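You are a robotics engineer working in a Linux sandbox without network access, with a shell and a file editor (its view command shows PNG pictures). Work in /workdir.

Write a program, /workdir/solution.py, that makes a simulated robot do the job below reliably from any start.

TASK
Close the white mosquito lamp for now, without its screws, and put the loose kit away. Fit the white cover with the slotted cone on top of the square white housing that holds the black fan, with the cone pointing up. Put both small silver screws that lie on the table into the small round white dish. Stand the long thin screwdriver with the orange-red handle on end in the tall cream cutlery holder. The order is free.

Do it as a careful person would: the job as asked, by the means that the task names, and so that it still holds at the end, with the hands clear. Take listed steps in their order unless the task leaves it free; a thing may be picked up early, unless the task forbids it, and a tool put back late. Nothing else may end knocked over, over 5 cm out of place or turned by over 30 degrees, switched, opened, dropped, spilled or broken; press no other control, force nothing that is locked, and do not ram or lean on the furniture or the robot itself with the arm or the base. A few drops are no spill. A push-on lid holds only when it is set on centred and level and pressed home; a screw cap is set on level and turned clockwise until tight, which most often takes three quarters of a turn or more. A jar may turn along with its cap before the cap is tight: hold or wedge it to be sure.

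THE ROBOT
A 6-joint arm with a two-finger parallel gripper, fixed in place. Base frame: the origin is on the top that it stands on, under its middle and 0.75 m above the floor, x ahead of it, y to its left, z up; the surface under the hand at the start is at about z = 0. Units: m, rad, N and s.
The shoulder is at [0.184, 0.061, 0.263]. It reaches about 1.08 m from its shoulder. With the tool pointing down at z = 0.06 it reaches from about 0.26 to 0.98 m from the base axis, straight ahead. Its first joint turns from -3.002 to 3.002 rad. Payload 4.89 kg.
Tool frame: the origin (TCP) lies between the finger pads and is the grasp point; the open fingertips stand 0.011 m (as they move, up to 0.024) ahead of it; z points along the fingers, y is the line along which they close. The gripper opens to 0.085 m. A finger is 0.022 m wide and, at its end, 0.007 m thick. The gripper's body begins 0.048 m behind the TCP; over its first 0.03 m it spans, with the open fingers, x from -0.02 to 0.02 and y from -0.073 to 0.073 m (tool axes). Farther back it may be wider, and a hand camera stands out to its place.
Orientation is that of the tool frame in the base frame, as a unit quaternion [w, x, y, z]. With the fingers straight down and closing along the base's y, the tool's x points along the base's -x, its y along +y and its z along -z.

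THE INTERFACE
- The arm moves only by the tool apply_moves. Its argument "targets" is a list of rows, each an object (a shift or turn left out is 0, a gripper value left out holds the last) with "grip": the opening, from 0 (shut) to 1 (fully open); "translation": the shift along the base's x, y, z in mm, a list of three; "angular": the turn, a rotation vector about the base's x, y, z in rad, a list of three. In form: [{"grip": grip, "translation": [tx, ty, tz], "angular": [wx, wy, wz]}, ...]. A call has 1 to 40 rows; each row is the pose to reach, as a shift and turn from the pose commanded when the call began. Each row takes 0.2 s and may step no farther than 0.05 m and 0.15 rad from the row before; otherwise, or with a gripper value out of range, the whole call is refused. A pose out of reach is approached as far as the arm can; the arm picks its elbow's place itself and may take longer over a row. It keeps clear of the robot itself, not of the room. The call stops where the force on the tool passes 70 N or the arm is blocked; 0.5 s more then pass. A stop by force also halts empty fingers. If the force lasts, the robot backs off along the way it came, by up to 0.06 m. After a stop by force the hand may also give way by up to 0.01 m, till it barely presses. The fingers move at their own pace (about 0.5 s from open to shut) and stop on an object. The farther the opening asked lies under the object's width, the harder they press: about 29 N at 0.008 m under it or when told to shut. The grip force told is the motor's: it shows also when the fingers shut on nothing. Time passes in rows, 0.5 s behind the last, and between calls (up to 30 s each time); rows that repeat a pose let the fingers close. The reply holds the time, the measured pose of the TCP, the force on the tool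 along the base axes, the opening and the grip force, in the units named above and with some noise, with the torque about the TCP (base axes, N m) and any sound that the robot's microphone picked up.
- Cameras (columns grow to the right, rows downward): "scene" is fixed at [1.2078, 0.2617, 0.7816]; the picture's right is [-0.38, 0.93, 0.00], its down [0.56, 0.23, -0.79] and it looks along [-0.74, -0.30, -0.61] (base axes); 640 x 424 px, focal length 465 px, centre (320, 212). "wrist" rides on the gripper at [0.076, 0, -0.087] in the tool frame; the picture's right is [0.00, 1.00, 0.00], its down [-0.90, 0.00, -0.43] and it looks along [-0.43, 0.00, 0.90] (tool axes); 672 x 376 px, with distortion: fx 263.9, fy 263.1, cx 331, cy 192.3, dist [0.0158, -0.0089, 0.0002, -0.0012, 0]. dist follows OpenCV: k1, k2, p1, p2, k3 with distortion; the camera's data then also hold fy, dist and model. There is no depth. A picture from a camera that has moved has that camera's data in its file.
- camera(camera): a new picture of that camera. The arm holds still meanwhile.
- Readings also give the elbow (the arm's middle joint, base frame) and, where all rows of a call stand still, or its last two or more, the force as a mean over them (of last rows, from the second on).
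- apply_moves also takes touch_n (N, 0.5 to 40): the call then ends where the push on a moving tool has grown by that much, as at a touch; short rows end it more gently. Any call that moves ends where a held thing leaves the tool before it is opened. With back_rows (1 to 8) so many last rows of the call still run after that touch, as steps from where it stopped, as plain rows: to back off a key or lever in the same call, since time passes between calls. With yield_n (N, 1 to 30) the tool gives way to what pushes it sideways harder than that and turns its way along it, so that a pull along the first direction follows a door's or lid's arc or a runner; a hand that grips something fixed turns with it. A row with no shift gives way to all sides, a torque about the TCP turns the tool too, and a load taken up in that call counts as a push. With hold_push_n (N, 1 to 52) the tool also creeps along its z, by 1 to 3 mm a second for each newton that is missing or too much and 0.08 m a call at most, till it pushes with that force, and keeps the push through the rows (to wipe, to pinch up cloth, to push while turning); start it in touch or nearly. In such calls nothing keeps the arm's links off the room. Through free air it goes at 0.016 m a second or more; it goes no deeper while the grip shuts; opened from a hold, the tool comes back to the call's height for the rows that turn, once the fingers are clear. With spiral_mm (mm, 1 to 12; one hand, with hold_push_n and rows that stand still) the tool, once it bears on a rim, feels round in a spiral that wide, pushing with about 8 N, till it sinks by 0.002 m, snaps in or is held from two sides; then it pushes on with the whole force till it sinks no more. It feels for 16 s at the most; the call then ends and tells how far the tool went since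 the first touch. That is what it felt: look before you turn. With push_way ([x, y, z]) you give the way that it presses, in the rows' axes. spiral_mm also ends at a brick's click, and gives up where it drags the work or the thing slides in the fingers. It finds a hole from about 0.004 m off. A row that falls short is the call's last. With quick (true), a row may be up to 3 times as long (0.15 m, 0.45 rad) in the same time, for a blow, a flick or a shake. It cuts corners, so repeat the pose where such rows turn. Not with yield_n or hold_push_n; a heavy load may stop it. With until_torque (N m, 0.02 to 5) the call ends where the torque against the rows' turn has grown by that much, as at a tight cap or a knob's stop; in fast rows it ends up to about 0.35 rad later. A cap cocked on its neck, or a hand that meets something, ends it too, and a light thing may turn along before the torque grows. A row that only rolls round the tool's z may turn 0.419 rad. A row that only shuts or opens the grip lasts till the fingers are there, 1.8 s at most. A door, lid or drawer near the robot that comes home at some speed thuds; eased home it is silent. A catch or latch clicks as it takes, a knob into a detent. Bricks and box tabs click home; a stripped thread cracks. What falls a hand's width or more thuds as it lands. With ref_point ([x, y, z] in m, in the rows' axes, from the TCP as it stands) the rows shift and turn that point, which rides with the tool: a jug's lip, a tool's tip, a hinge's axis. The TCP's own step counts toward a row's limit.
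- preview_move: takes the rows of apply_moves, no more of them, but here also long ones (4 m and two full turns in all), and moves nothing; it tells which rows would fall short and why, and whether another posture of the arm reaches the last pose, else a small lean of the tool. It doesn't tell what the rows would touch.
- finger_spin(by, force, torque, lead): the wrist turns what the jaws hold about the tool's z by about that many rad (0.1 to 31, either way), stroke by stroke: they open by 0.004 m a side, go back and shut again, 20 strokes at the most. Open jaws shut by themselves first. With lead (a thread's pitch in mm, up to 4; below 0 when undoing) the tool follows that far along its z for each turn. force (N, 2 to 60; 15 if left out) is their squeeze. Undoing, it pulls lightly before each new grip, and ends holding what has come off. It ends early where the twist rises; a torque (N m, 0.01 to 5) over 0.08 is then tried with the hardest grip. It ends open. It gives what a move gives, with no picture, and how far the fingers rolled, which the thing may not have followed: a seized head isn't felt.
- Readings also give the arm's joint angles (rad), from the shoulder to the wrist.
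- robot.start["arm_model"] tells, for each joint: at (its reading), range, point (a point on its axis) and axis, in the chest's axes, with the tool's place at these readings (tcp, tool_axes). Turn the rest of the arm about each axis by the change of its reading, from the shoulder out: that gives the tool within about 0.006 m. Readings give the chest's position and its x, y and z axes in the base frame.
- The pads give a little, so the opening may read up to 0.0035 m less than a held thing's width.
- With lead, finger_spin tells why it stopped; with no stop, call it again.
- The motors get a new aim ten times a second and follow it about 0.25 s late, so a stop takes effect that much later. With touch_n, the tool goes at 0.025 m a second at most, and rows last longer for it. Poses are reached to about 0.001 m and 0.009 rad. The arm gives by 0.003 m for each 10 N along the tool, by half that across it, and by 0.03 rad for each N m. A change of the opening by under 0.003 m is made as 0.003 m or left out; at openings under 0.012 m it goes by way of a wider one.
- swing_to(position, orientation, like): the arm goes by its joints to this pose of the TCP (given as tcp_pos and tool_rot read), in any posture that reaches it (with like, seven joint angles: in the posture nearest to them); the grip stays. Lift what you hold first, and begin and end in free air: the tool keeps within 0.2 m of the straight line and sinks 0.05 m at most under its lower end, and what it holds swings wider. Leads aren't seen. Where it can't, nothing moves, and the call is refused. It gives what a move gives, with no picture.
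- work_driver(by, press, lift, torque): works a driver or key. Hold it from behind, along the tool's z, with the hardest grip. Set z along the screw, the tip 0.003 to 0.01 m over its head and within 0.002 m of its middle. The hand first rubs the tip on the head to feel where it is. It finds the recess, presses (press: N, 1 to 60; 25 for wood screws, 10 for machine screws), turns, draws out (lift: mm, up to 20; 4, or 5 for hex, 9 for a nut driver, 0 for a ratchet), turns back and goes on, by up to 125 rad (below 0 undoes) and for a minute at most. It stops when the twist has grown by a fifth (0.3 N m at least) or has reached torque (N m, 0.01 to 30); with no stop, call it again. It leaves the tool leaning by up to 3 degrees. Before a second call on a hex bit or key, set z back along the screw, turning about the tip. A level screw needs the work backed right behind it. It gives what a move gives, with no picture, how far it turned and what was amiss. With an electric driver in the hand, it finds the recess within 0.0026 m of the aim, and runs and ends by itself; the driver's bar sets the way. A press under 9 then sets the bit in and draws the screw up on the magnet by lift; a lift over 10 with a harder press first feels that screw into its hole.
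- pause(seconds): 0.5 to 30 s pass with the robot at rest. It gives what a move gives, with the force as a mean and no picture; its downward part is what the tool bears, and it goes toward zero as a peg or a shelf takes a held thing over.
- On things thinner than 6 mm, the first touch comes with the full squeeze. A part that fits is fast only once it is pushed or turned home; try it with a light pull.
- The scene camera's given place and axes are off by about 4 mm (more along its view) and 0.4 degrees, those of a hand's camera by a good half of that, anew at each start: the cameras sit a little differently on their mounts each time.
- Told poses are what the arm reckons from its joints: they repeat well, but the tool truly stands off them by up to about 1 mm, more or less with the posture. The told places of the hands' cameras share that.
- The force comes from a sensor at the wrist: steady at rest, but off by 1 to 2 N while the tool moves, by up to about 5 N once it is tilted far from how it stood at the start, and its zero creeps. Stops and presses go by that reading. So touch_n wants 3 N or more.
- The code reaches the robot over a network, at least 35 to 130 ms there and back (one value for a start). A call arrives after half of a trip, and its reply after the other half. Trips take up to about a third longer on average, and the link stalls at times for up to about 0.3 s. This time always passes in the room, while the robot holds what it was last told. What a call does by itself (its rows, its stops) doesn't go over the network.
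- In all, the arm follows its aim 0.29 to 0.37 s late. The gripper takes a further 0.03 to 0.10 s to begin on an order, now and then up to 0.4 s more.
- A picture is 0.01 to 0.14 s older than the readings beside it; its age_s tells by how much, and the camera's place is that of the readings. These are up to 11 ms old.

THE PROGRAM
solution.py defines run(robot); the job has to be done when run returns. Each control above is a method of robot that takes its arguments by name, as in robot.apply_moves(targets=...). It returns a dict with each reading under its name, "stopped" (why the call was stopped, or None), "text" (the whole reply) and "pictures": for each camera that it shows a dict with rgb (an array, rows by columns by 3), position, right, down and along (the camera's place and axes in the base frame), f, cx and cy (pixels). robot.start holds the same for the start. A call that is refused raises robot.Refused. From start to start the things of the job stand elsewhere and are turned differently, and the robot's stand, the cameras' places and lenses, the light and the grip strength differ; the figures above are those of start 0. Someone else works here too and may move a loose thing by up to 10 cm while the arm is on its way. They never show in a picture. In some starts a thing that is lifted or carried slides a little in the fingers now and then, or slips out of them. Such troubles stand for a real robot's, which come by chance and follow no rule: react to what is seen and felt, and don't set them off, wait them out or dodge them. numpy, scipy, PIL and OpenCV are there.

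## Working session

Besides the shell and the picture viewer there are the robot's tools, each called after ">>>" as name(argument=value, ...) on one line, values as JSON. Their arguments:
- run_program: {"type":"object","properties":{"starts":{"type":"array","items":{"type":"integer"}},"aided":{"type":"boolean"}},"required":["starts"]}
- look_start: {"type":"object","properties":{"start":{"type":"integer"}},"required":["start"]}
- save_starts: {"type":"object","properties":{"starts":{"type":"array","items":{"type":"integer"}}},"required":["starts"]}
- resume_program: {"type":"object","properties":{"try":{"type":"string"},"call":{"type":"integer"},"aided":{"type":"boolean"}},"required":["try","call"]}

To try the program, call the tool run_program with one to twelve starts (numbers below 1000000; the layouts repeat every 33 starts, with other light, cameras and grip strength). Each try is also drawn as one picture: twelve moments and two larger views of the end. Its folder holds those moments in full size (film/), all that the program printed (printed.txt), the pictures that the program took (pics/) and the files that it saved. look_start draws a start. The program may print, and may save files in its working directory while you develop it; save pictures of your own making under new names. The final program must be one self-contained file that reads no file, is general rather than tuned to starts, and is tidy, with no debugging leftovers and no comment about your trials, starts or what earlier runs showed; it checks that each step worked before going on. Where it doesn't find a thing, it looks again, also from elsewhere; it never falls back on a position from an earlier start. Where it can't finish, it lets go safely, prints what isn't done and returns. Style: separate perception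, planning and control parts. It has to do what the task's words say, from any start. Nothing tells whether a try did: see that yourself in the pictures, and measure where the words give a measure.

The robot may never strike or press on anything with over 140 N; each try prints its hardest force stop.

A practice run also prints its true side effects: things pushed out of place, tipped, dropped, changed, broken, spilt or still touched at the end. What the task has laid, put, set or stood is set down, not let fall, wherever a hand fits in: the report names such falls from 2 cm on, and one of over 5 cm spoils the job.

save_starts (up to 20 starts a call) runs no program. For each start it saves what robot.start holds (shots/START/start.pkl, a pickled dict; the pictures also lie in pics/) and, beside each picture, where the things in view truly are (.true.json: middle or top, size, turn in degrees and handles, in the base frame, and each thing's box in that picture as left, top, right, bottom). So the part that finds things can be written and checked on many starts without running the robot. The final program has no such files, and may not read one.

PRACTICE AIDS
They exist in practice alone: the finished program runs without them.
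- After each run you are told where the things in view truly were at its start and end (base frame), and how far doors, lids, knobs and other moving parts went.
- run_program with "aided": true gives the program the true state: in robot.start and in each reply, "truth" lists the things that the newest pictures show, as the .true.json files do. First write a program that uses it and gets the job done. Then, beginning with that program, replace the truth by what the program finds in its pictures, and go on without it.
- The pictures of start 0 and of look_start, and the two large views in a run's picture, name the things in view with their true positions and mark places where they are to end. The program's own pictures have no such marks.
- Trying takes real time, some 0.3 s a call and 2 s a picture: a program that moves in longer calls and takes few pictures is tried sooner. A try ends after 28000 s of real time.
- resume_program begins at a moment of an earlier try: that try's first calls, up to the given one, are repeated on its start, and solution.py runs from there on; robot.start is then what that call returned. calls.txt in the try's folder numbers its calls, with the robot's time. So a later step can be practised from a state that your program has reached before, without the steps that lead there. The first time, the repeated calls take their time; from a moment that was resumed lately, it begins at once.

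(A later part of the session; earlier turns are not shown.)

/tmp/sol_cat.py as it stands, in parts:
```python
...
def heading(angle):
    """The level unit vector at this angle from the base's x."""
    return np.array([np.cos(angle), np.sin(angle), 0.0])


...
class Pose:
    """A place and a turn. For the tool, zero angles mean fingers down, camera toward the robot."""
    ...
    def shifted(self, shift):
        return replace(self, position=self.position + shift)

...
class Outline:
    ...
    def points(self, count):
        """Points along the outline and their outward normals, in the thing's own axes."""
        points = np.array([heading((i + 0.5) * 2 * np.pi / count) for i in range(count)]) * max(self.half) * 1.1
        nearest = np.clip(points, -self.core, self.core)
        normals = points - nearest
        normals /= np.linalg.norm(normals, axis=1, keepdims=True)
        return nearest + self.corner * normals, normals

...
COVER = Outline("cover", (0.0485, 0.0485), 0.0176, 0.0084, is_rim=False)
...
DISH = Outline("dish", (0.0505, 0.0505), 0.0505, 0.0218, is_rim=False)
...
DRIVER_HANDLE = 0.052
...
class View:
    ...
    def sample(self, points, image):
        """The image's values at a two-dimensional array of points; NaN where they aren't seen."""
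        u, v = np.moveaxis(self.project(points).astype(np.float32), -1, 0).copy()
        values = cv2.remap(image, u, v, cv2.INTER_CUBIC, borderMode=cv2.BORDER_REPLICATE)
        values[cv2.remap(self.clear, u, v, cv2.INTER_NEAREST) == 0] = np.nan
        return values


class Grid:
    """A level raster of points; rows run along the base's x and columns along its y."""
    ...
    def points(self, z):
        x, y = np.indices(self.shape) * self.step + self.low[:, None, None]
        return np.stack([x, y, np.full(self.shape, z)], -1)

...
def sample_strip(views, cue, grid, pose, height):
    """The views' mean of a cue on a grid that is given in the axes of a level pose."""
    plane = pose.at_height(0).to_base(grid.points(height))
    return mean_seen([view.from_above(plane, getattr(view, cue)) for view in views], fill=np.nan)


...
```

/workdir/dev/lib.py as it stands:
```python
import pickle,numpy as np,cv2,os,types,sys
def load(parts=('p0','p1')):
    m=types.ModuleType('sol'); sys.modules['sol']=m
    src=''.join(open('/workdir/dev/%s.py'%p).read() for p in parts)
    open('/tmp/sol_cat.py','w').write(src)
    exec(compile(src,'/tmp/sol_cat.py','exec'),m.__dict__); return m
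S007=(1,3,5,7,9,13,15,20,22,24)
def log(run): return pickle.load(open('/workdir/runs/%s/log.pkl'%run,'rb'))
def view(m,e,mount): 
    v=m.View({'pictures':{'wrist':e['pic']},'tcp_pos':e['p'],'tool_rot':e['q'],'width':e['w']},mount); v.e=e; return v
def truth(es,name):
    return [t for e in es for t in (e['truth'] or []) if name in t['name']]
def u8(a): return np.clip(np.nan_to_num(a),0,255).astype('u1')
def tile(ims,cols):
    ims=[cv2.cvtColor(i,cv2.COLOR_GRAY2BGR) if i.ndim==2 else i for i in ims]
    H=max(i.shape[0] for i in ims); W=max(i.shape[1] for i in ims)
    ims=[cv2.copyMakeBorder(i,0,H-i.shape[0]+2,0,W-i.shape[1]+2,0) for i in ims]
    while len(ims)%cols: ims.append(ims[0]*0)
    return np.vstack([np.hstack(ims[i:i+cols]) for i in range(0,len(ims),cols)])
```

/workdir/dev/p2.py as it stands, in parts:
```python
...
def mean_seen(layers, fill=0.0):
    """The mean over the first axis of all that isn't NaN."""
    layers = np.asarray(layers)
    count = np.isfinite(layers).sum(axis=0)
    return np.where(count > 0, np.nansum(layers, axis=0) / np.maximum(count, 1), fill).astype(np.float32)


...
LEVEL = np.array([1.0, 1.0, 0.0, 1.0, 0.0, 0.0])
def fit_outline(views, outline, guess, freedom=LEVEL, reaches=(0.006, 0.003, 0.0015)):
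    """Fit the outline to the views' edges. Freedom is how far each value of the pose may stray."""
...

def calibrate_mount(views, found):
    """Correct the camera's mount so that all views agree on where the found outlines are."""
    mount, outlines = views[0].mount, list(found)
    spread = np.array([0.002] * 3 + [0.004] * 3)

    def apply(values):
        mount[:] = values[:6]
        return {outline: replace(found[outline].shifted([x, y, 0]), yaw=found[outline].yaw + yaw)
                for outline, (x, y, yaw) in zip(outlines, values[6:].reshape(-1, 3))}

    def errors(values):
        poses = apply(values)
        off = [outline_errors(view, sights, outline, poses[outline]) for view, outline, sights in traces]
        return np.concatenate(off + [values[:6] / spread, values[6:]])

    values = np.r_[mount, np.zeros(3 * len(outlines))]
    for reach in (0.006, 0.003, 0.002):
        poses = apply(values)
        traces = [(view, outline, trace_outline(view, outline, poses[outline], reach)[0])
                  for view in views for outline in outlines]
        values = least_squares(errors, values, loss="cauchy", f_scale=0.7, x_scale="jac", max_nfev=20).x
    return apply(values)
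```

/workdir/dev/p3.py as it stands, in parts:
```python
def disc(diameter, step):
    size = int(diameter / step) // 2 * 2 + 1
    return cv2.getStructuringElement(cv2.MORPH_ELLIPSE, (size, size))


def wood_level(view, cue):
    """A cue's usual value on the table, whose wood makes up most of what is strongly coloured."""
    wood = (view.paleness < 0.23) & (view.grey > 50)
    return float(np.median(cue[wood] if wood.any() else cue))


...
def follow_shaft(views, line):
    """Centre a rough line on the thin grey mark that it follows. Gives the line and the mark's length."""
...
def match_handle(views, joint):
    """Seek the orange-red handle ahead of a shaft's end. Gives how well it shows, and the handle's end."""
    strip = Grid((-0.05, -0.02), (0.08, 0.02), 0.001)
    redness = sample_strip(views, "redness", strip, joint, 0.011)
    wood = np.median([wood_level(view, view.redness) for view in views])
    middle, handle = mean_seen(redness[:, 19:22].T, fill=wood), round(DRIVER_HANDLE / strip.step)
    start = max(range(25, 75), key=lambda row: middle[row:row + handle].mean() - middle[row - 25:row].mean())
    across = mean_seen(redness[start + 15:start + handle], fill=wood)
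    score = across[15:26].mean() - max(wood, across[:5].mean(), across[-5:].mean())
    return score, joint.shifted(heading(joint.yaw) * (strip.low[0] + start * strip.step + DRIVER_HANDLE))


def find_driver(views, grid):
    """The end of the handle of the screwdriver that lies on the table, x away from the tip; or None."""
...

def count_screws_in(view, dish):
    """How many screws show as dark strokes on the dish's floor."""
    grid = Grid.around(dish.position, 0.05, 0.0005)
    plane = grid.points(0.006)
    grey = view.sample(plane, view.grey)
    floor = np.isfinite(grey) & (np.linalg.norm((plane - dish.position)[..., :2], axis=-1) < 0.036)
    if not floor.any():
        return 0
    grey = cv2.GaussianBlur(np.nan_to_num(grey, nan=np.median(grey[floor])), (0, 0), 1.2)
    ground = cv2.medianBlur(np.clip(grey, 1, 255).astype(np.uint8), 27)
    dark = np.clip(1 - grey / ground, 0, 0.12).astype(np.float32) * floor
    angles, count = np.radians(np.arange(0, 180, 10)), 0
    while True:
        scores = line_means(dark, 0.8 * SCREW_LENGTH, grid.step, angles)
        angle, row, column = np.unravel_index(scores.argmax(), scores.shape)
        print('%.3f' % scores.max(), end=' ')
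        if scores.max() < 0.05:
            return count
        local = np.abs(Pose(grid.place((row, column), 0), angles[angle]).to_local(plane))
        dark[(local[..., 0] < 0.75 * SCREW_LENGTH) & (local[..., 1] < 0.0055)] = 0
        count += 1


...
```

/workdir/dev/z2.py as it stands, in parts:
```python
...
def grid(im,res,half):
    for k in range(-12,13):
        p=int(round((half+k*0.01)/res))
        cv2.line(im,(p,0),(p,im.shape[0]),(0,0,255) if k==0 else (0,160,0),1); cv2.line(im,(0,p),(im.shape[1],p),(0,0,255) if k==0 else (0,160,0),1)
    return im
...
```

View /workdir/dev/m1.png

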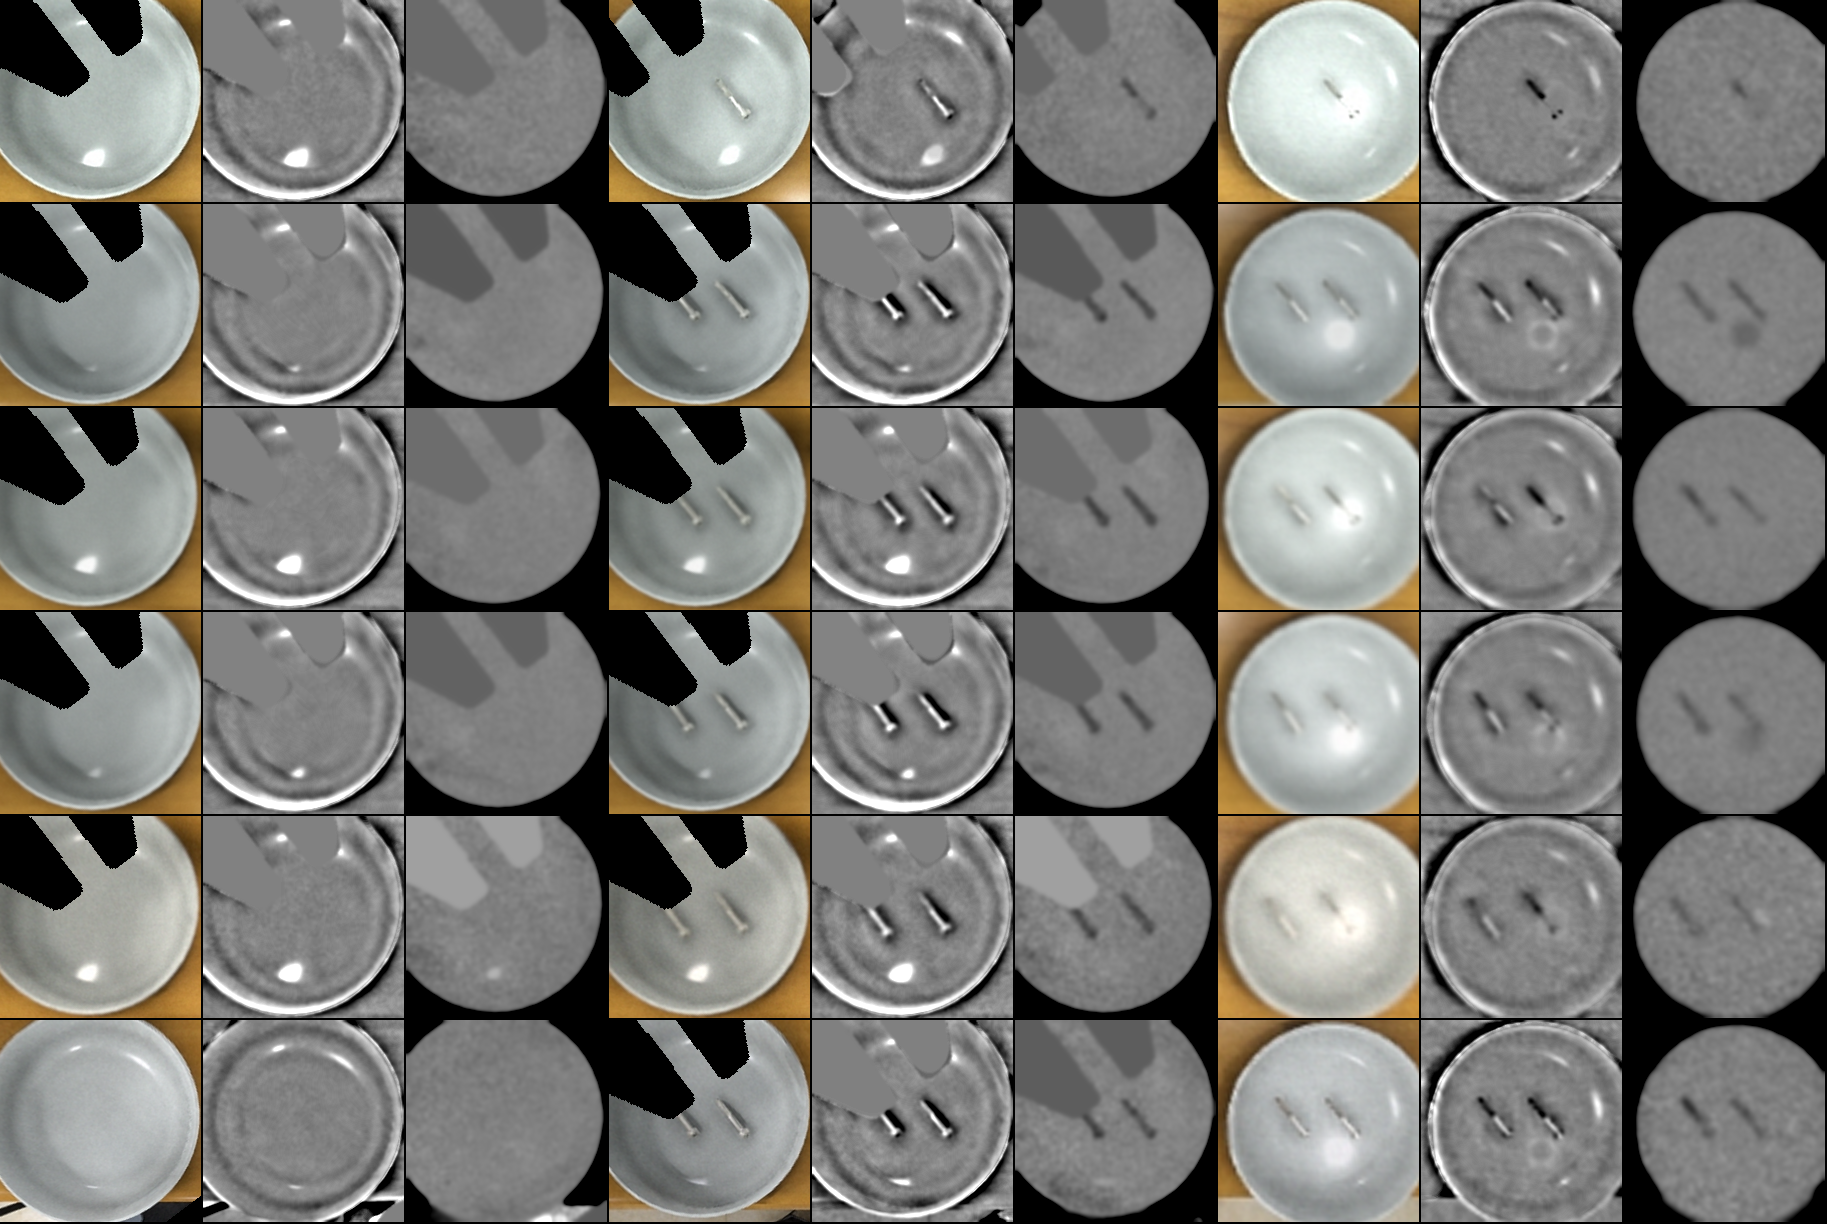

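```bash
cd /workdir; python3 - <<'E'
s=open('dev/p3.py').read()
s=s.replace("axis=-1) < 0.036)","axis=-1) < 0.031)")
s=s.replace("""    dark = np.clip(1 - grey / ground, 0, 0.12).astype(np.float32) * floor
""","""    dark = np.clip(1 - grey / ground, 0, 0.12).astype(np.float32) * floor
    dark = cv2.morphologyEx(dark, cv2.MORPH_CLOSE, disc(0.005, grid.step))
""").replace("(local[..., 1] < 0.0055)","(local[..., 1] < 0.008)")
s=s.replace("""    return score, joint.shifted""","""    score *= np.isfinite(redness[start:start + handle, 20]).mean() > 0.6
    return score, joint.shifted""")
s=s.replace('''def count_screws_in''','''def track_driver(view, end):
    """The screwdriver's pose if it still lies about here, else None."""
    line, length = follow_shaft([view], end.shifted(-heading(end.yaw) * (DRIVER_HANDLE + 0.04)))
    score, seen = match_handle([view], line.shifted(heading(line.yaw) * length / 2))
    return seen if length > 0.05 and score > 0.025 else None


def count_screws_in''')
s+='''

def map_table(views, grid, ceiling):
    """Which cells lie on the table, and how high things may stand on each.

    Wherever a view sees bare wood, the whole line of sight is free.
    """
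    levels = [np.median([wood_level(view, getattr(view, cue)) for view in views])
              for cue in ("paleness", "redness", "grey")]
    bare = [cv2.erode(cv2.medianBlur(((np.abs(view.paleness - levels[0]) < 0.04)
                                      & (np.abs(view.redness - levels[1]) < 0.05)
                                      & (view.grey > 0.5 * levels[2])).astype(np.uint8), 3),
                      np.ones((3, 3))).astype(np.float32) for view in views]

    def wood_behind(z):
        return np.array([view.sample(grid.points(z), mask) for view, mask in zip(views, bare)])

    wood = ndimage.binary_opening(mean_seen(wood_behind(0.0)) > 0.45, np.ones((5, 5)))
    table = np.zeros(grid.shape, np.uint8)
    if wood.any():
        cv2.fillConvexPoly(table, cv2.convexHull(np.argwhere(wood)[:, ::-1].astype(np.int32)), 1)
    heights, standing = np.zeros(grid.shape), ndimage.binary_erosion(table, iterations=2)
    for z in np.arange(grid.step, ceiling, grid.step):
        standing &= ~(wood_behind(z) > 0.5).any(axis=0)
        heights[standing] = z
    return table > 0, heights
'''
open('dev/p3.py','w').write(s)
s=open('dev/p2.py').read()
s=s.replace('''def calibrate_mount''','''def track_outline(view, outline, pose, freedom=LEVEL):
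    """The thing's exact pose if it still is within a few millimetres of this one, else None."""
    sighting = fit_outline([view], outline, pose, freedom)
    return sighting.pose if sighting.support > 0.68 and sighting.in_view > 0.45 else None


def calibrate_mount''')
open('dev/p2.py','w').write(s)
E
cat > dev/t4.py <<'E'
import sys,time; sys.path.insert(0,'dev')
from lib import *
m=load(('p0','p1','p2','p3')); M=pickle.load(open('dev/mounts.pkl','rb')); ims=[]
for s in S007:
    L=log('007_start%d'%s); es=[e for e in L if e['tag']=='survey']; V=[view(m,e,M[s]) for e in es]
    t0=time.time(); tb,H=m.map_table(V,m.Grid((0.2,-0.75),(0.9,0.75),0.005),0.25); print(s,'%.1f'%(time.time()-t0),end=' ')
    im=cv2.applyColorMap(u8(H*1000),cv2.COLORMAP_JET); im[~tb]=0; ims.append(cv2.resize(im,None,fx=2,fy=2,interpolation=0))
    p=m.find_driver(V,m.Grid((0.3,-0.7),(0.9,0.7),0.002))
    for e in L:
        if e['tag'] in('drivernear','driverdown'):
            q=m.track_driver(view(m,e,M[s]),p); print(q and np.round((q.position-p.position)[:2]*1000,1),end=' ')
        if e['tag'] in ('dishdone',):
            v=view(m,e,M[s]); d=m.Pose(np.array(truth([e],'dish')[0]['centre'][:2]+[m.DISH.height])); f=m.fit_outline([v],m.DISH,d)
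            print('(%.2f %.2f) =>%d'%(f.in_view,f.support,m.count_screws_in(v,f.pose)),end=' | ')
        if e['tag'] in ('coverdown',):
            v=view(m,e,M[s]); T=truth([e],'cover')[0]; f=m.fit_outline([v],m.COVER,m.Pose(np.array(T['centre'][:2]+[m.COVER.height]),np.radians(T['yaw'])))
            print('cov(%.2f %.2f)'%(f.in_view,f.support),end=' ')
    print()
cv2.imwrite('dev/m1.png',tile(ims,3))
E
python3 dev/t4.py
```

```text
1 0.9 0.024 (0.72 1.00) =>0 | 0.114 0.055 0.023 (0.81 0.99) =>2 | 0.119 0.111 0.059 0.033 (0.72 0.99) =>3 | cov(0.78 0.86) [-0.   0.5] [-0.1  0.8] 
3 0.9 0.026 (0.72 0.88) =>0 | 0.028 (0.81 0.92) =>0 | 0.120 0.028 (0.72 0.87) =>1 | 0.093 0.026 (0.81 0.87) =>1 | cov(0.79 0.87) None [-1.   0.6] 
5 1.0 0.022 (0.72 0.87) =>0 | 0.120 0.037 (0.81 0.91) =>1 | 0.120 0.115 0.036 (0.72 0.95) =>2 | cov(0.78 0.85) None [-1.1  0.9] 
7 0.9 0.023 (0.73 0.92) =>0 | 0.117 0.037 (0.80 0.94) =>1 | 0.120 0.113 0.052 0.040 (0.74 0.89) =>3 | cov(0.78 0.85) [-0.   0.4] [-0.   0.3] 
9 0.9 0.024 (0.73 0.99) =>0 | 0.111 0.067 0.021 (0.80 0.91) =>2 | 0.119 0.113 0.060 0.050 0.016 (0.73 0.93) =>4 | cov(0.80 0.84) None [-0.1  1.2] 
13 0.9 0.023 (0.73 0.99) =>0 | 0.120 0.029 (0.80 0.85) =>1 | 0.120 0.118 0.035 (0.73 0.97) =>2 | cov(0.78 0.84) [-0.   0.7] [-1.   0.7] 
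15 0.9 0.023 (0.72 0.95) =>0 | 0.119 0.050 0.019 (0.81 0.96) =>2 | 0.120 0.112 0.049 (0.72 0.91) =>2 | cov(0.78 0.86) [-0.   0.6] [-0.1  0.9] 
20 0.9 0.019 (1.00 0.86) =>0 | 0.120 0.023 (0.79 0.84) =>1 | 0.120 0.108 0.037 (0.73 0.81) =>2 | cov(0.79 0.74) [1.  0.1] [-1.   0.2] 
22 0.9 0.021 (0.75 0.98) =>0 | 0.111 0.050 0.025 (0.81 1.00) =>2 | 0.120 0.113 0.046 (0.75 0.99) =>2 | cov(0.80 0.84) None [-1.1  1.1] 
24 0.9 0.019 (0.73 1.00) =>0 | 0.120 0.021 (0.81 0.97) =>1 | 0.118 0.112 0.051 0.039 (0.74 1.00) =>3 | cov(0.79 0.84) None [-1.1  1.3] 
```

View /workdir/dev/m1.png

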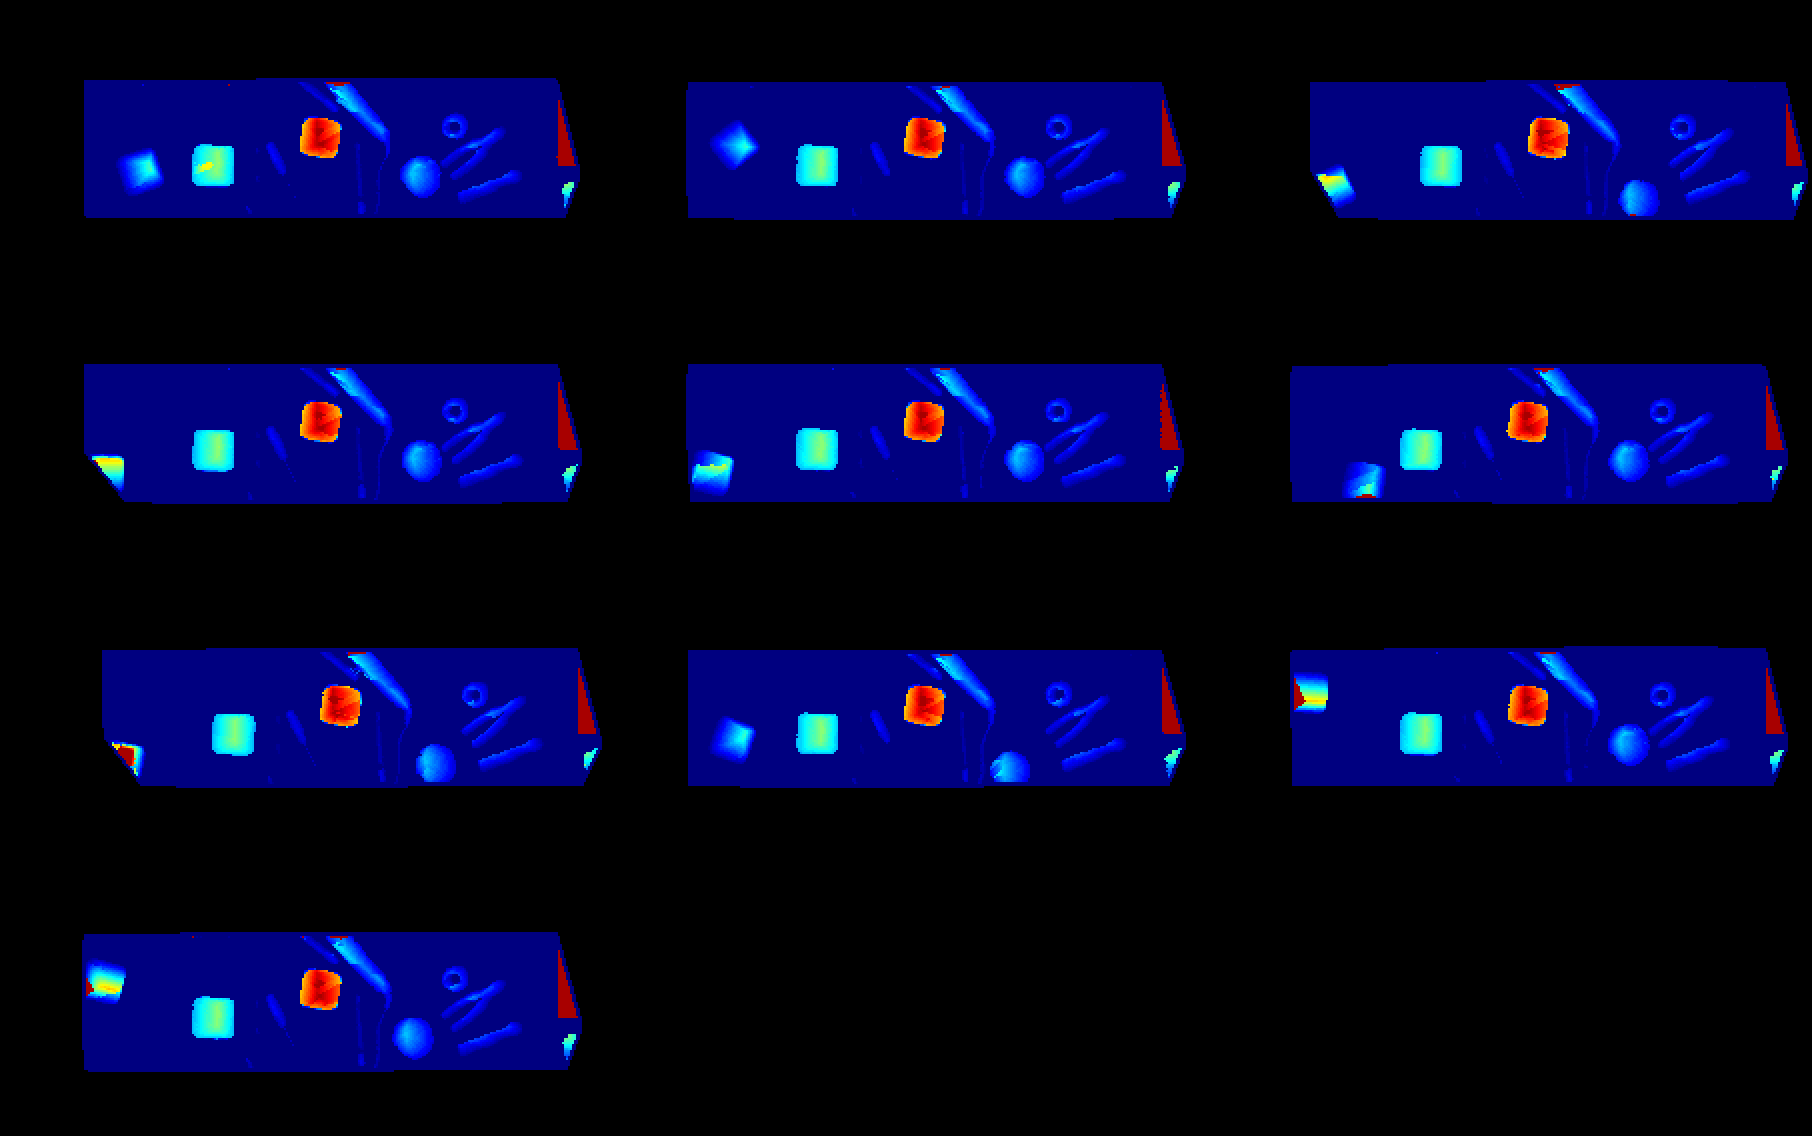

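```bash
cd /workdir; grep -n "w 0.0 \|w 0.00[0-9]* " runs/007_start3/printed.txt | cut -c1-150 | awk 'NR<40' | grep -v "0\.0[6-9]\|0\.1[0-9]" | head; cat > dev/z3.py <<'E'
import sys,time; sys.path.insert(0,'dev')
from lib import *
m=load(('p0','p1','p2','p3')); ims=[]; M=pickle.load(open('dev/mounts.pkl','rb'))
for s in (3,5,22):
    L=log('007_start%d'%s); V=[view(m,e,M[s]) for e in L if e['tag']=='survey']
    end=m.find_driver(V,m.Grid((0.3,-0.7),(0.9,0.7),0.002))
    v=view(m,[e for e in L if e['tag']=='drivernear'][0],M[s])
    line, length = m.follow_shaft([v], end.shifted(-m.heading(end.yaw) * (m.DRIVER_HANDLE + 0.04)))
    j=line.shifted(m.heading(line.yaw) * length / 2)
    print(length,j,m.match_handle([v],j))
    ims.append(u8(np.nan_to_num(m.sample_strip([v],'redness',m.Grid((-0.05,-0.02),(0.08,0.02),0.0003),j,0.011),nan=.4)*600))
cv2.imwrite('dev/m1.png',tile(ims,3))
for k in range(0,40,3):
    st=pickle.load(open('shots/%d/start.pkl'%k,'rb')); print(st['arm_model']['point'][0],st['chest position'],end='; ')
E
python3 dev/z3.py
```

```text
41:go [0.64  0.312 0.045] -> [0.6398, 0.3115, 0.0452] [0.0, 0.949, 0.317, -0.001] F [-0.4, 0.1, -0.1] w 0.0 24.6 None []
43:go [0.64  0.312 0.02 ] -> [0.6403, 0.3123, 0.0284] [0.0, 0.949, 0.317, -0.001] F [0.2, -0.1, 0.5] w 0.0 22.2 stopped in row 11: the force on the to
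44:go [0.6403 0.3123 0.0294] -> [0.6403, 0.3122, 0.0293] [0.0, 0.949, 0.317, -0.001] F [0.1, 0.1, -0.2] w 0.0 24.2 None []
70:go [0.64  0.288 0.045] -> [0.6397, 0.288, 0.0447] [-0.002, 0.949, 0.316, -0.001] F [0.5, 0.3, 0.0] w 0.0 25.8 None []
72:go [0.64  0.288 0.02 ] -> [0.6399, 0.2878, 0.0283] [-0.002, 0.949, 0.316, -0.001] F [0.4, -0.1, 0.4] w 0.0 26.2 stopped in row 11: the force on the
73:go [0.6399 0.2878 0.0293] -> [0.6397, 0.2878, 0.0294] [-0.002, 0.949, 0.316, -0.001] F [0.2, 0.5, -0.2] w 0.0 25.1 None []
101:go [0.64  0.312 0.045] -> [0.6398, 0.3127, 0.0448] [0.0, 0.948, 0.318, -0.001] F [0.1, 0.2, -0.3] w 0.0053 29.5 None []
104:go [0.64  0.312 0.02 ] -> [0.6399, 0.3123, 0.029] [-0.001, 0.948, 0.317, -0.001] F [0.6, 0.1, 0.5] w 0.0053 30.1 stopped in row 10: the force on t
105:go [0.6399 0.3123 0.03  ] -> [0.6399, 0.3124, 0.03] [-0.001, 0.948, 0.317, -0.001] F [0.5, 0.2, 0.2] w 0.0053 29.6 None []
130:go [0.64  0.288 0.045] -> [0.6395, 0.2878, 0.0449] [-0.002, 0.949, 0.316, -0.001] F [-0.2, 0.6, -0.2] w 0.0 26.0 None []
0.17300000000000001 Pose(position=array([0.72974838, 0.15270777, 0.        ]), yaw=np.float64(0.07028678361611018), pitch=0.0, roll=0.0) (np.float32(0.02322384), Pose(position=array([0.75668171, 0.15460395, 0.        ]), yaw=np.float64(0.07028678361611018), pitch=0.0, roll=0.0))
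0.17300000000000001 Pose(position=array([0.73072748, 0.20210265, 0.        ]), yaw=np.float64(0.06940365621711399), pitch=0.0, roll=0.0) (np.float32(0.011364728), Pose(position=array([0.75766248, 0.20397504, 0.        ]), yaw=np.float64(0.06940365621711399), pitch=0.0, roll=0.0))
0.17400000000000002 Pose(position=array([0.73068172, 0.15238223, 0.        ]), yaw=np.float64(0.07148698741443921), pitch=0.0, roll=0.0) (np.float64(0.001663804054260254), Pose(position=array([0.75761276, 0.15431074, 0.        ]), yaw=np.float64(0.07148698741443921), pitch=0.0, roll=0.0))
[0.06, 0.0, 0.0] [0.0, -0.0001, 0.2629]; [0.06, 0.0, 0.0] [-0.0001, -0.0001, 0.263]; [0.06, 0.0, 0.0] [0.0, 0.0001, 0.2628]; [0.06, 0.0, 0.0] [-0.0002, 0.0001, 0.2632]; [0.06, 0.0, 0.0] [0.0, 0.0, 0.2631]; [0.06, 0.0, 0.0] [0.0003, 0.0001, 0.263]; [0.06, 0.0, 0.0] [-0.0, -0.0, 0.2628]; [0.06, 0.0, 0.0] [0.0001, -0.0, 0.2631]; [0.06, 0.0, 0.0] [-0.0002, 0.0, 0.2629]; [0.06, 0.0, 0.0] [0.0002, -0.0, 0.2631]; [0.06, 0.0, 0.0] [0.0001, 0.0, 0.263]; [0.06, 0.0, 0.0] [-0.0001, -0.0, 0.2631]; [0.06, 0.0, 0.0] [-0.0, -0.0001, 0.2628]; [0.06, 0.0, 0.0] [0.0002, 0.0001, 0.2631]; 
```

```bash
cd /workdir; sed -n '27,36p;52,64p;84,95p;112,122p' runs/007_start3/printed.txt | cut -c1-135
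```

```text
    screwnear long screw [0.58, -0.109, 0.002] 90.0 86
    screwnear long screw [0.65, -0.109, 0.002] 90.0 86
go [ 0.578 -0.109  0.035] -> [0.529, -0.1097, 0.0395] [0.058, 0.002, 0.998, 0.001] F [-0.1, 0.3, 0.0] w 0.0171 0.1 None []
go [ 0.578 -0.109  0.02 ] -> [0.529, -0.1098, 0.0258] [0.058, 0.002, 0.998, 0.001] F [0.1, 0.2, 0.6] w 0.0171 0.0 stopped in row 8: the
    screwdown long screw [0.58, -0.109, 0.002] 90.0 86
    screwdown long screw [0.65, -0.109, 0.002] 90.0 86
go [ 0.529  -0.1098  0.0258] -> [0.529, -0.1098, 0.0258] [0.058, 0.002, 0.998, 0.001] F [0.1, 0.2, 0.1] w 0.0 24.5 None []
go [ 0.529  -0.1098  0.0658] -> [0.5289, -0.1097, 0.0658] [0.058, 0.002, 0.998, 0.0] F [0.0, 0.2, -0.4] w 0.0 24.1 None []
go [ 0.65  -0.109  0.12 ] -> [0.6499, -0.1088, 0.12] [0.057, 0.002, 0.998, 0.0] F [0.2, 0.3, -0.2] w 0.0 24.3 None []
go [ 0.65  -0.109  0.12 ] -> [0.6499, -0.1091, 0.1197] [0.0, 0.949, 0.316, -0.001] F [-0.1, 0.0, -0.4] w 0.0 24.6 None []
    screwsearch long screw [0.58, -0.109, 0.002] 90.0 86
    screwsearch long screw [0.65, -0.109, 0.002] 90.0 86
go [ 0.58  -0.109  0.06 ] -> [0.5796, -0.1098, 0.0601] [-0.001, 0.0, 1.0, 0.002] F [0.2, 0.2, 0.1] w 0.0168 0.1 None []
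    screwnear long screw [0.58, -0.109, 0.002] 90.0 86
    screwnear long screw [0.65, -0.109, 0.002] 90.0 86
go [ 0.578 -0.109  0.035] -> [0.5771, -0.1093, 0.0349] [-0.002, -0.001, 1.0, 0.001] F [-0.1, 0.5, 0.2] w 0.0168 0.0 None []
go [ 0.578 -0.109  0.02 ] -> [0.5773, -0.1093, 0.0248] [-0.001, 0.0, 1.0, 0.001] F [-0.4, 0.1, 0.8] w 0.0168 0.1 stopped in row 8: the 
    screwdown long screw [0.58, -0.109, 0.002] 90.0 86
    screwdown long screw [0.65, -0.109, 0.002] 90.0 86
go [ 0.5773 -0.1093  0.0248] -> [0.578, -0.1097, 0.0294] [-0.001, 0.0, 1.0, 0.001] F [-1.1, 1.5, 10.9] w 0.0 21.7 None []
go [ 0.5773 -0.1093  0.0648] -> [0.5774, -0.1091, 0.0645] [-0.001, 0.0, 1.0, 0.001] F [-0.3, 0.0, -0.4] w 0.0 25.3 stopped in row 2: th
    screwheld long screw [0.58, -0.109, 0.002] -79.0 86
go [ 0.65  -0.109  0.12 ] -> [0.6501, -0.1085, 0.12] [-0.003, 0.0, 1.0, 0.001] F [-0.2, 0.5, -0.5] w 0.0 26.1 None []
    screwnear long screw [0.58, -0.109, 0.002] -79.0 86
    screwnear long screw [0.65, -0.109, 0.002] 90.0 86
go [ 0.578 -0.109  0.035] -> [0.5779, -0.1091, 0.0345] [-0.001, 0.002, 1.0, 0.004] F [0.1, 0.4, -0.4] w 0.0168 0.1 None []
go [ 0.578 -0.109  0.02 ] -> [0.5782, -0.1091, 0.0248] [0.0, 0.002, 1.0, 0.004] F [0.4, 0.3, 0.7] w 0.0168 0.0 stopped in row 7: the fo
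    screwdown long screw [0.58, -0.109, 0.002] -79.0 86
    screwdown long screw [0.65, -0.109, 0.002] 90.0 86
go [ 0.5782 -0.1091  0.0248] -> [0.5782, -0.1091, 0.0249] [0.0, 0.002, 1.0, 0.004] F [0.3, 0.3, 0.5] w 0.0056 29.6 None []
go [ 0.5782 -0.1091  0.0648] -> [0.5777, -0.1095, 0.0646] [0.0, 0.002, 1.0, 0.004] F [0.4, 0.5, -0.2] w 0.0056 29.9 None []
    screwheld long screw [0.579, -0.109, 0.042] -79.0 86
    screwheld long screw [0.65, -0.109, 0.002] 90.0 86
go [ 0.65  -0.109  0.12 ] -> [0.6498, -0.1079, 0.1202] [-0.001, 0.002, 1.0, 0.004] F [0.4, 0.2, -0.4] w 0.0056 29.9 None []
go [ 0.65  -0.109  0.12 ] -> [0.6499, -0.1086, 0.1204] [0.0, 0.949, 0.317, -0.001] F [0.2, 0.4, -0.6] w 0.0056 29.7 None []
go [ 0.62  -0.109  0.3  ] -> [0.6198, -0.109, 0.2999] [-0.002, 0.0, 1.0, 0.002] F [0.6, 0.5, 0.0] w 0.0168 0.0 None []
go [ 0.62  -0.109  0.15 ] -> [0.62, -0.1087, 0.1495] [-0.003, 0.001, 1.0, 0.001] F [-0.2, 0.3, -0.3] w 0.0168 0.1 None []
    screwsearch long screw [0.65, -0.109, 0.002] 90.0 86
go [ 0.65  -0.109  0.06 ] -> [0.6508, -0.1087, 0.0601] [-0.003, 0.001, 1.0, 0.001] F [0.0, 0.5, -0.1] w 0.0168 0.1 None []
    screwnear long screw [0.65, -0.109, 0.002] 90.0 86
go [ 0.648 -0.109  0.035] -> [0.648, -0.1095, 0.0343] [-0.002, 0.001, 1.0, 0.001] F [0.4, 0.2, 0.2] w 0.0168 0.0 None []
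go [ 0.648 -0.109  0.02 ] -> [0.6481, -0.1094, 0.0249] [-0.002, 0.001, 1.0, 0.001] F [0.1, 0.3, 0.6] w 0.0168 0.0 stopped in row 7: the
    screwdown long screw [0.65, -0.109, 0.002] 90.0 86
go [ 0.6481 -0.1094  0.0249] -> [0.6486, -0.1094, 0.0292] [-0.002, 0.001, 1.0, 0.001] F [-0.3, 1.0, 10.1] w 0.0 22.2 None []
go [ 0.6481 -0.1094  0.0649] -> [0.6484, -0.1094, 0.0647] [-0.001, 0.001, 1.0, 0.001] F [-0.1, 0.3, -0.4] w 0.0 26.2 stopped in row 2: 
    screwheld long screw [0.65, -0.109, 0.002] 80.0 86
```

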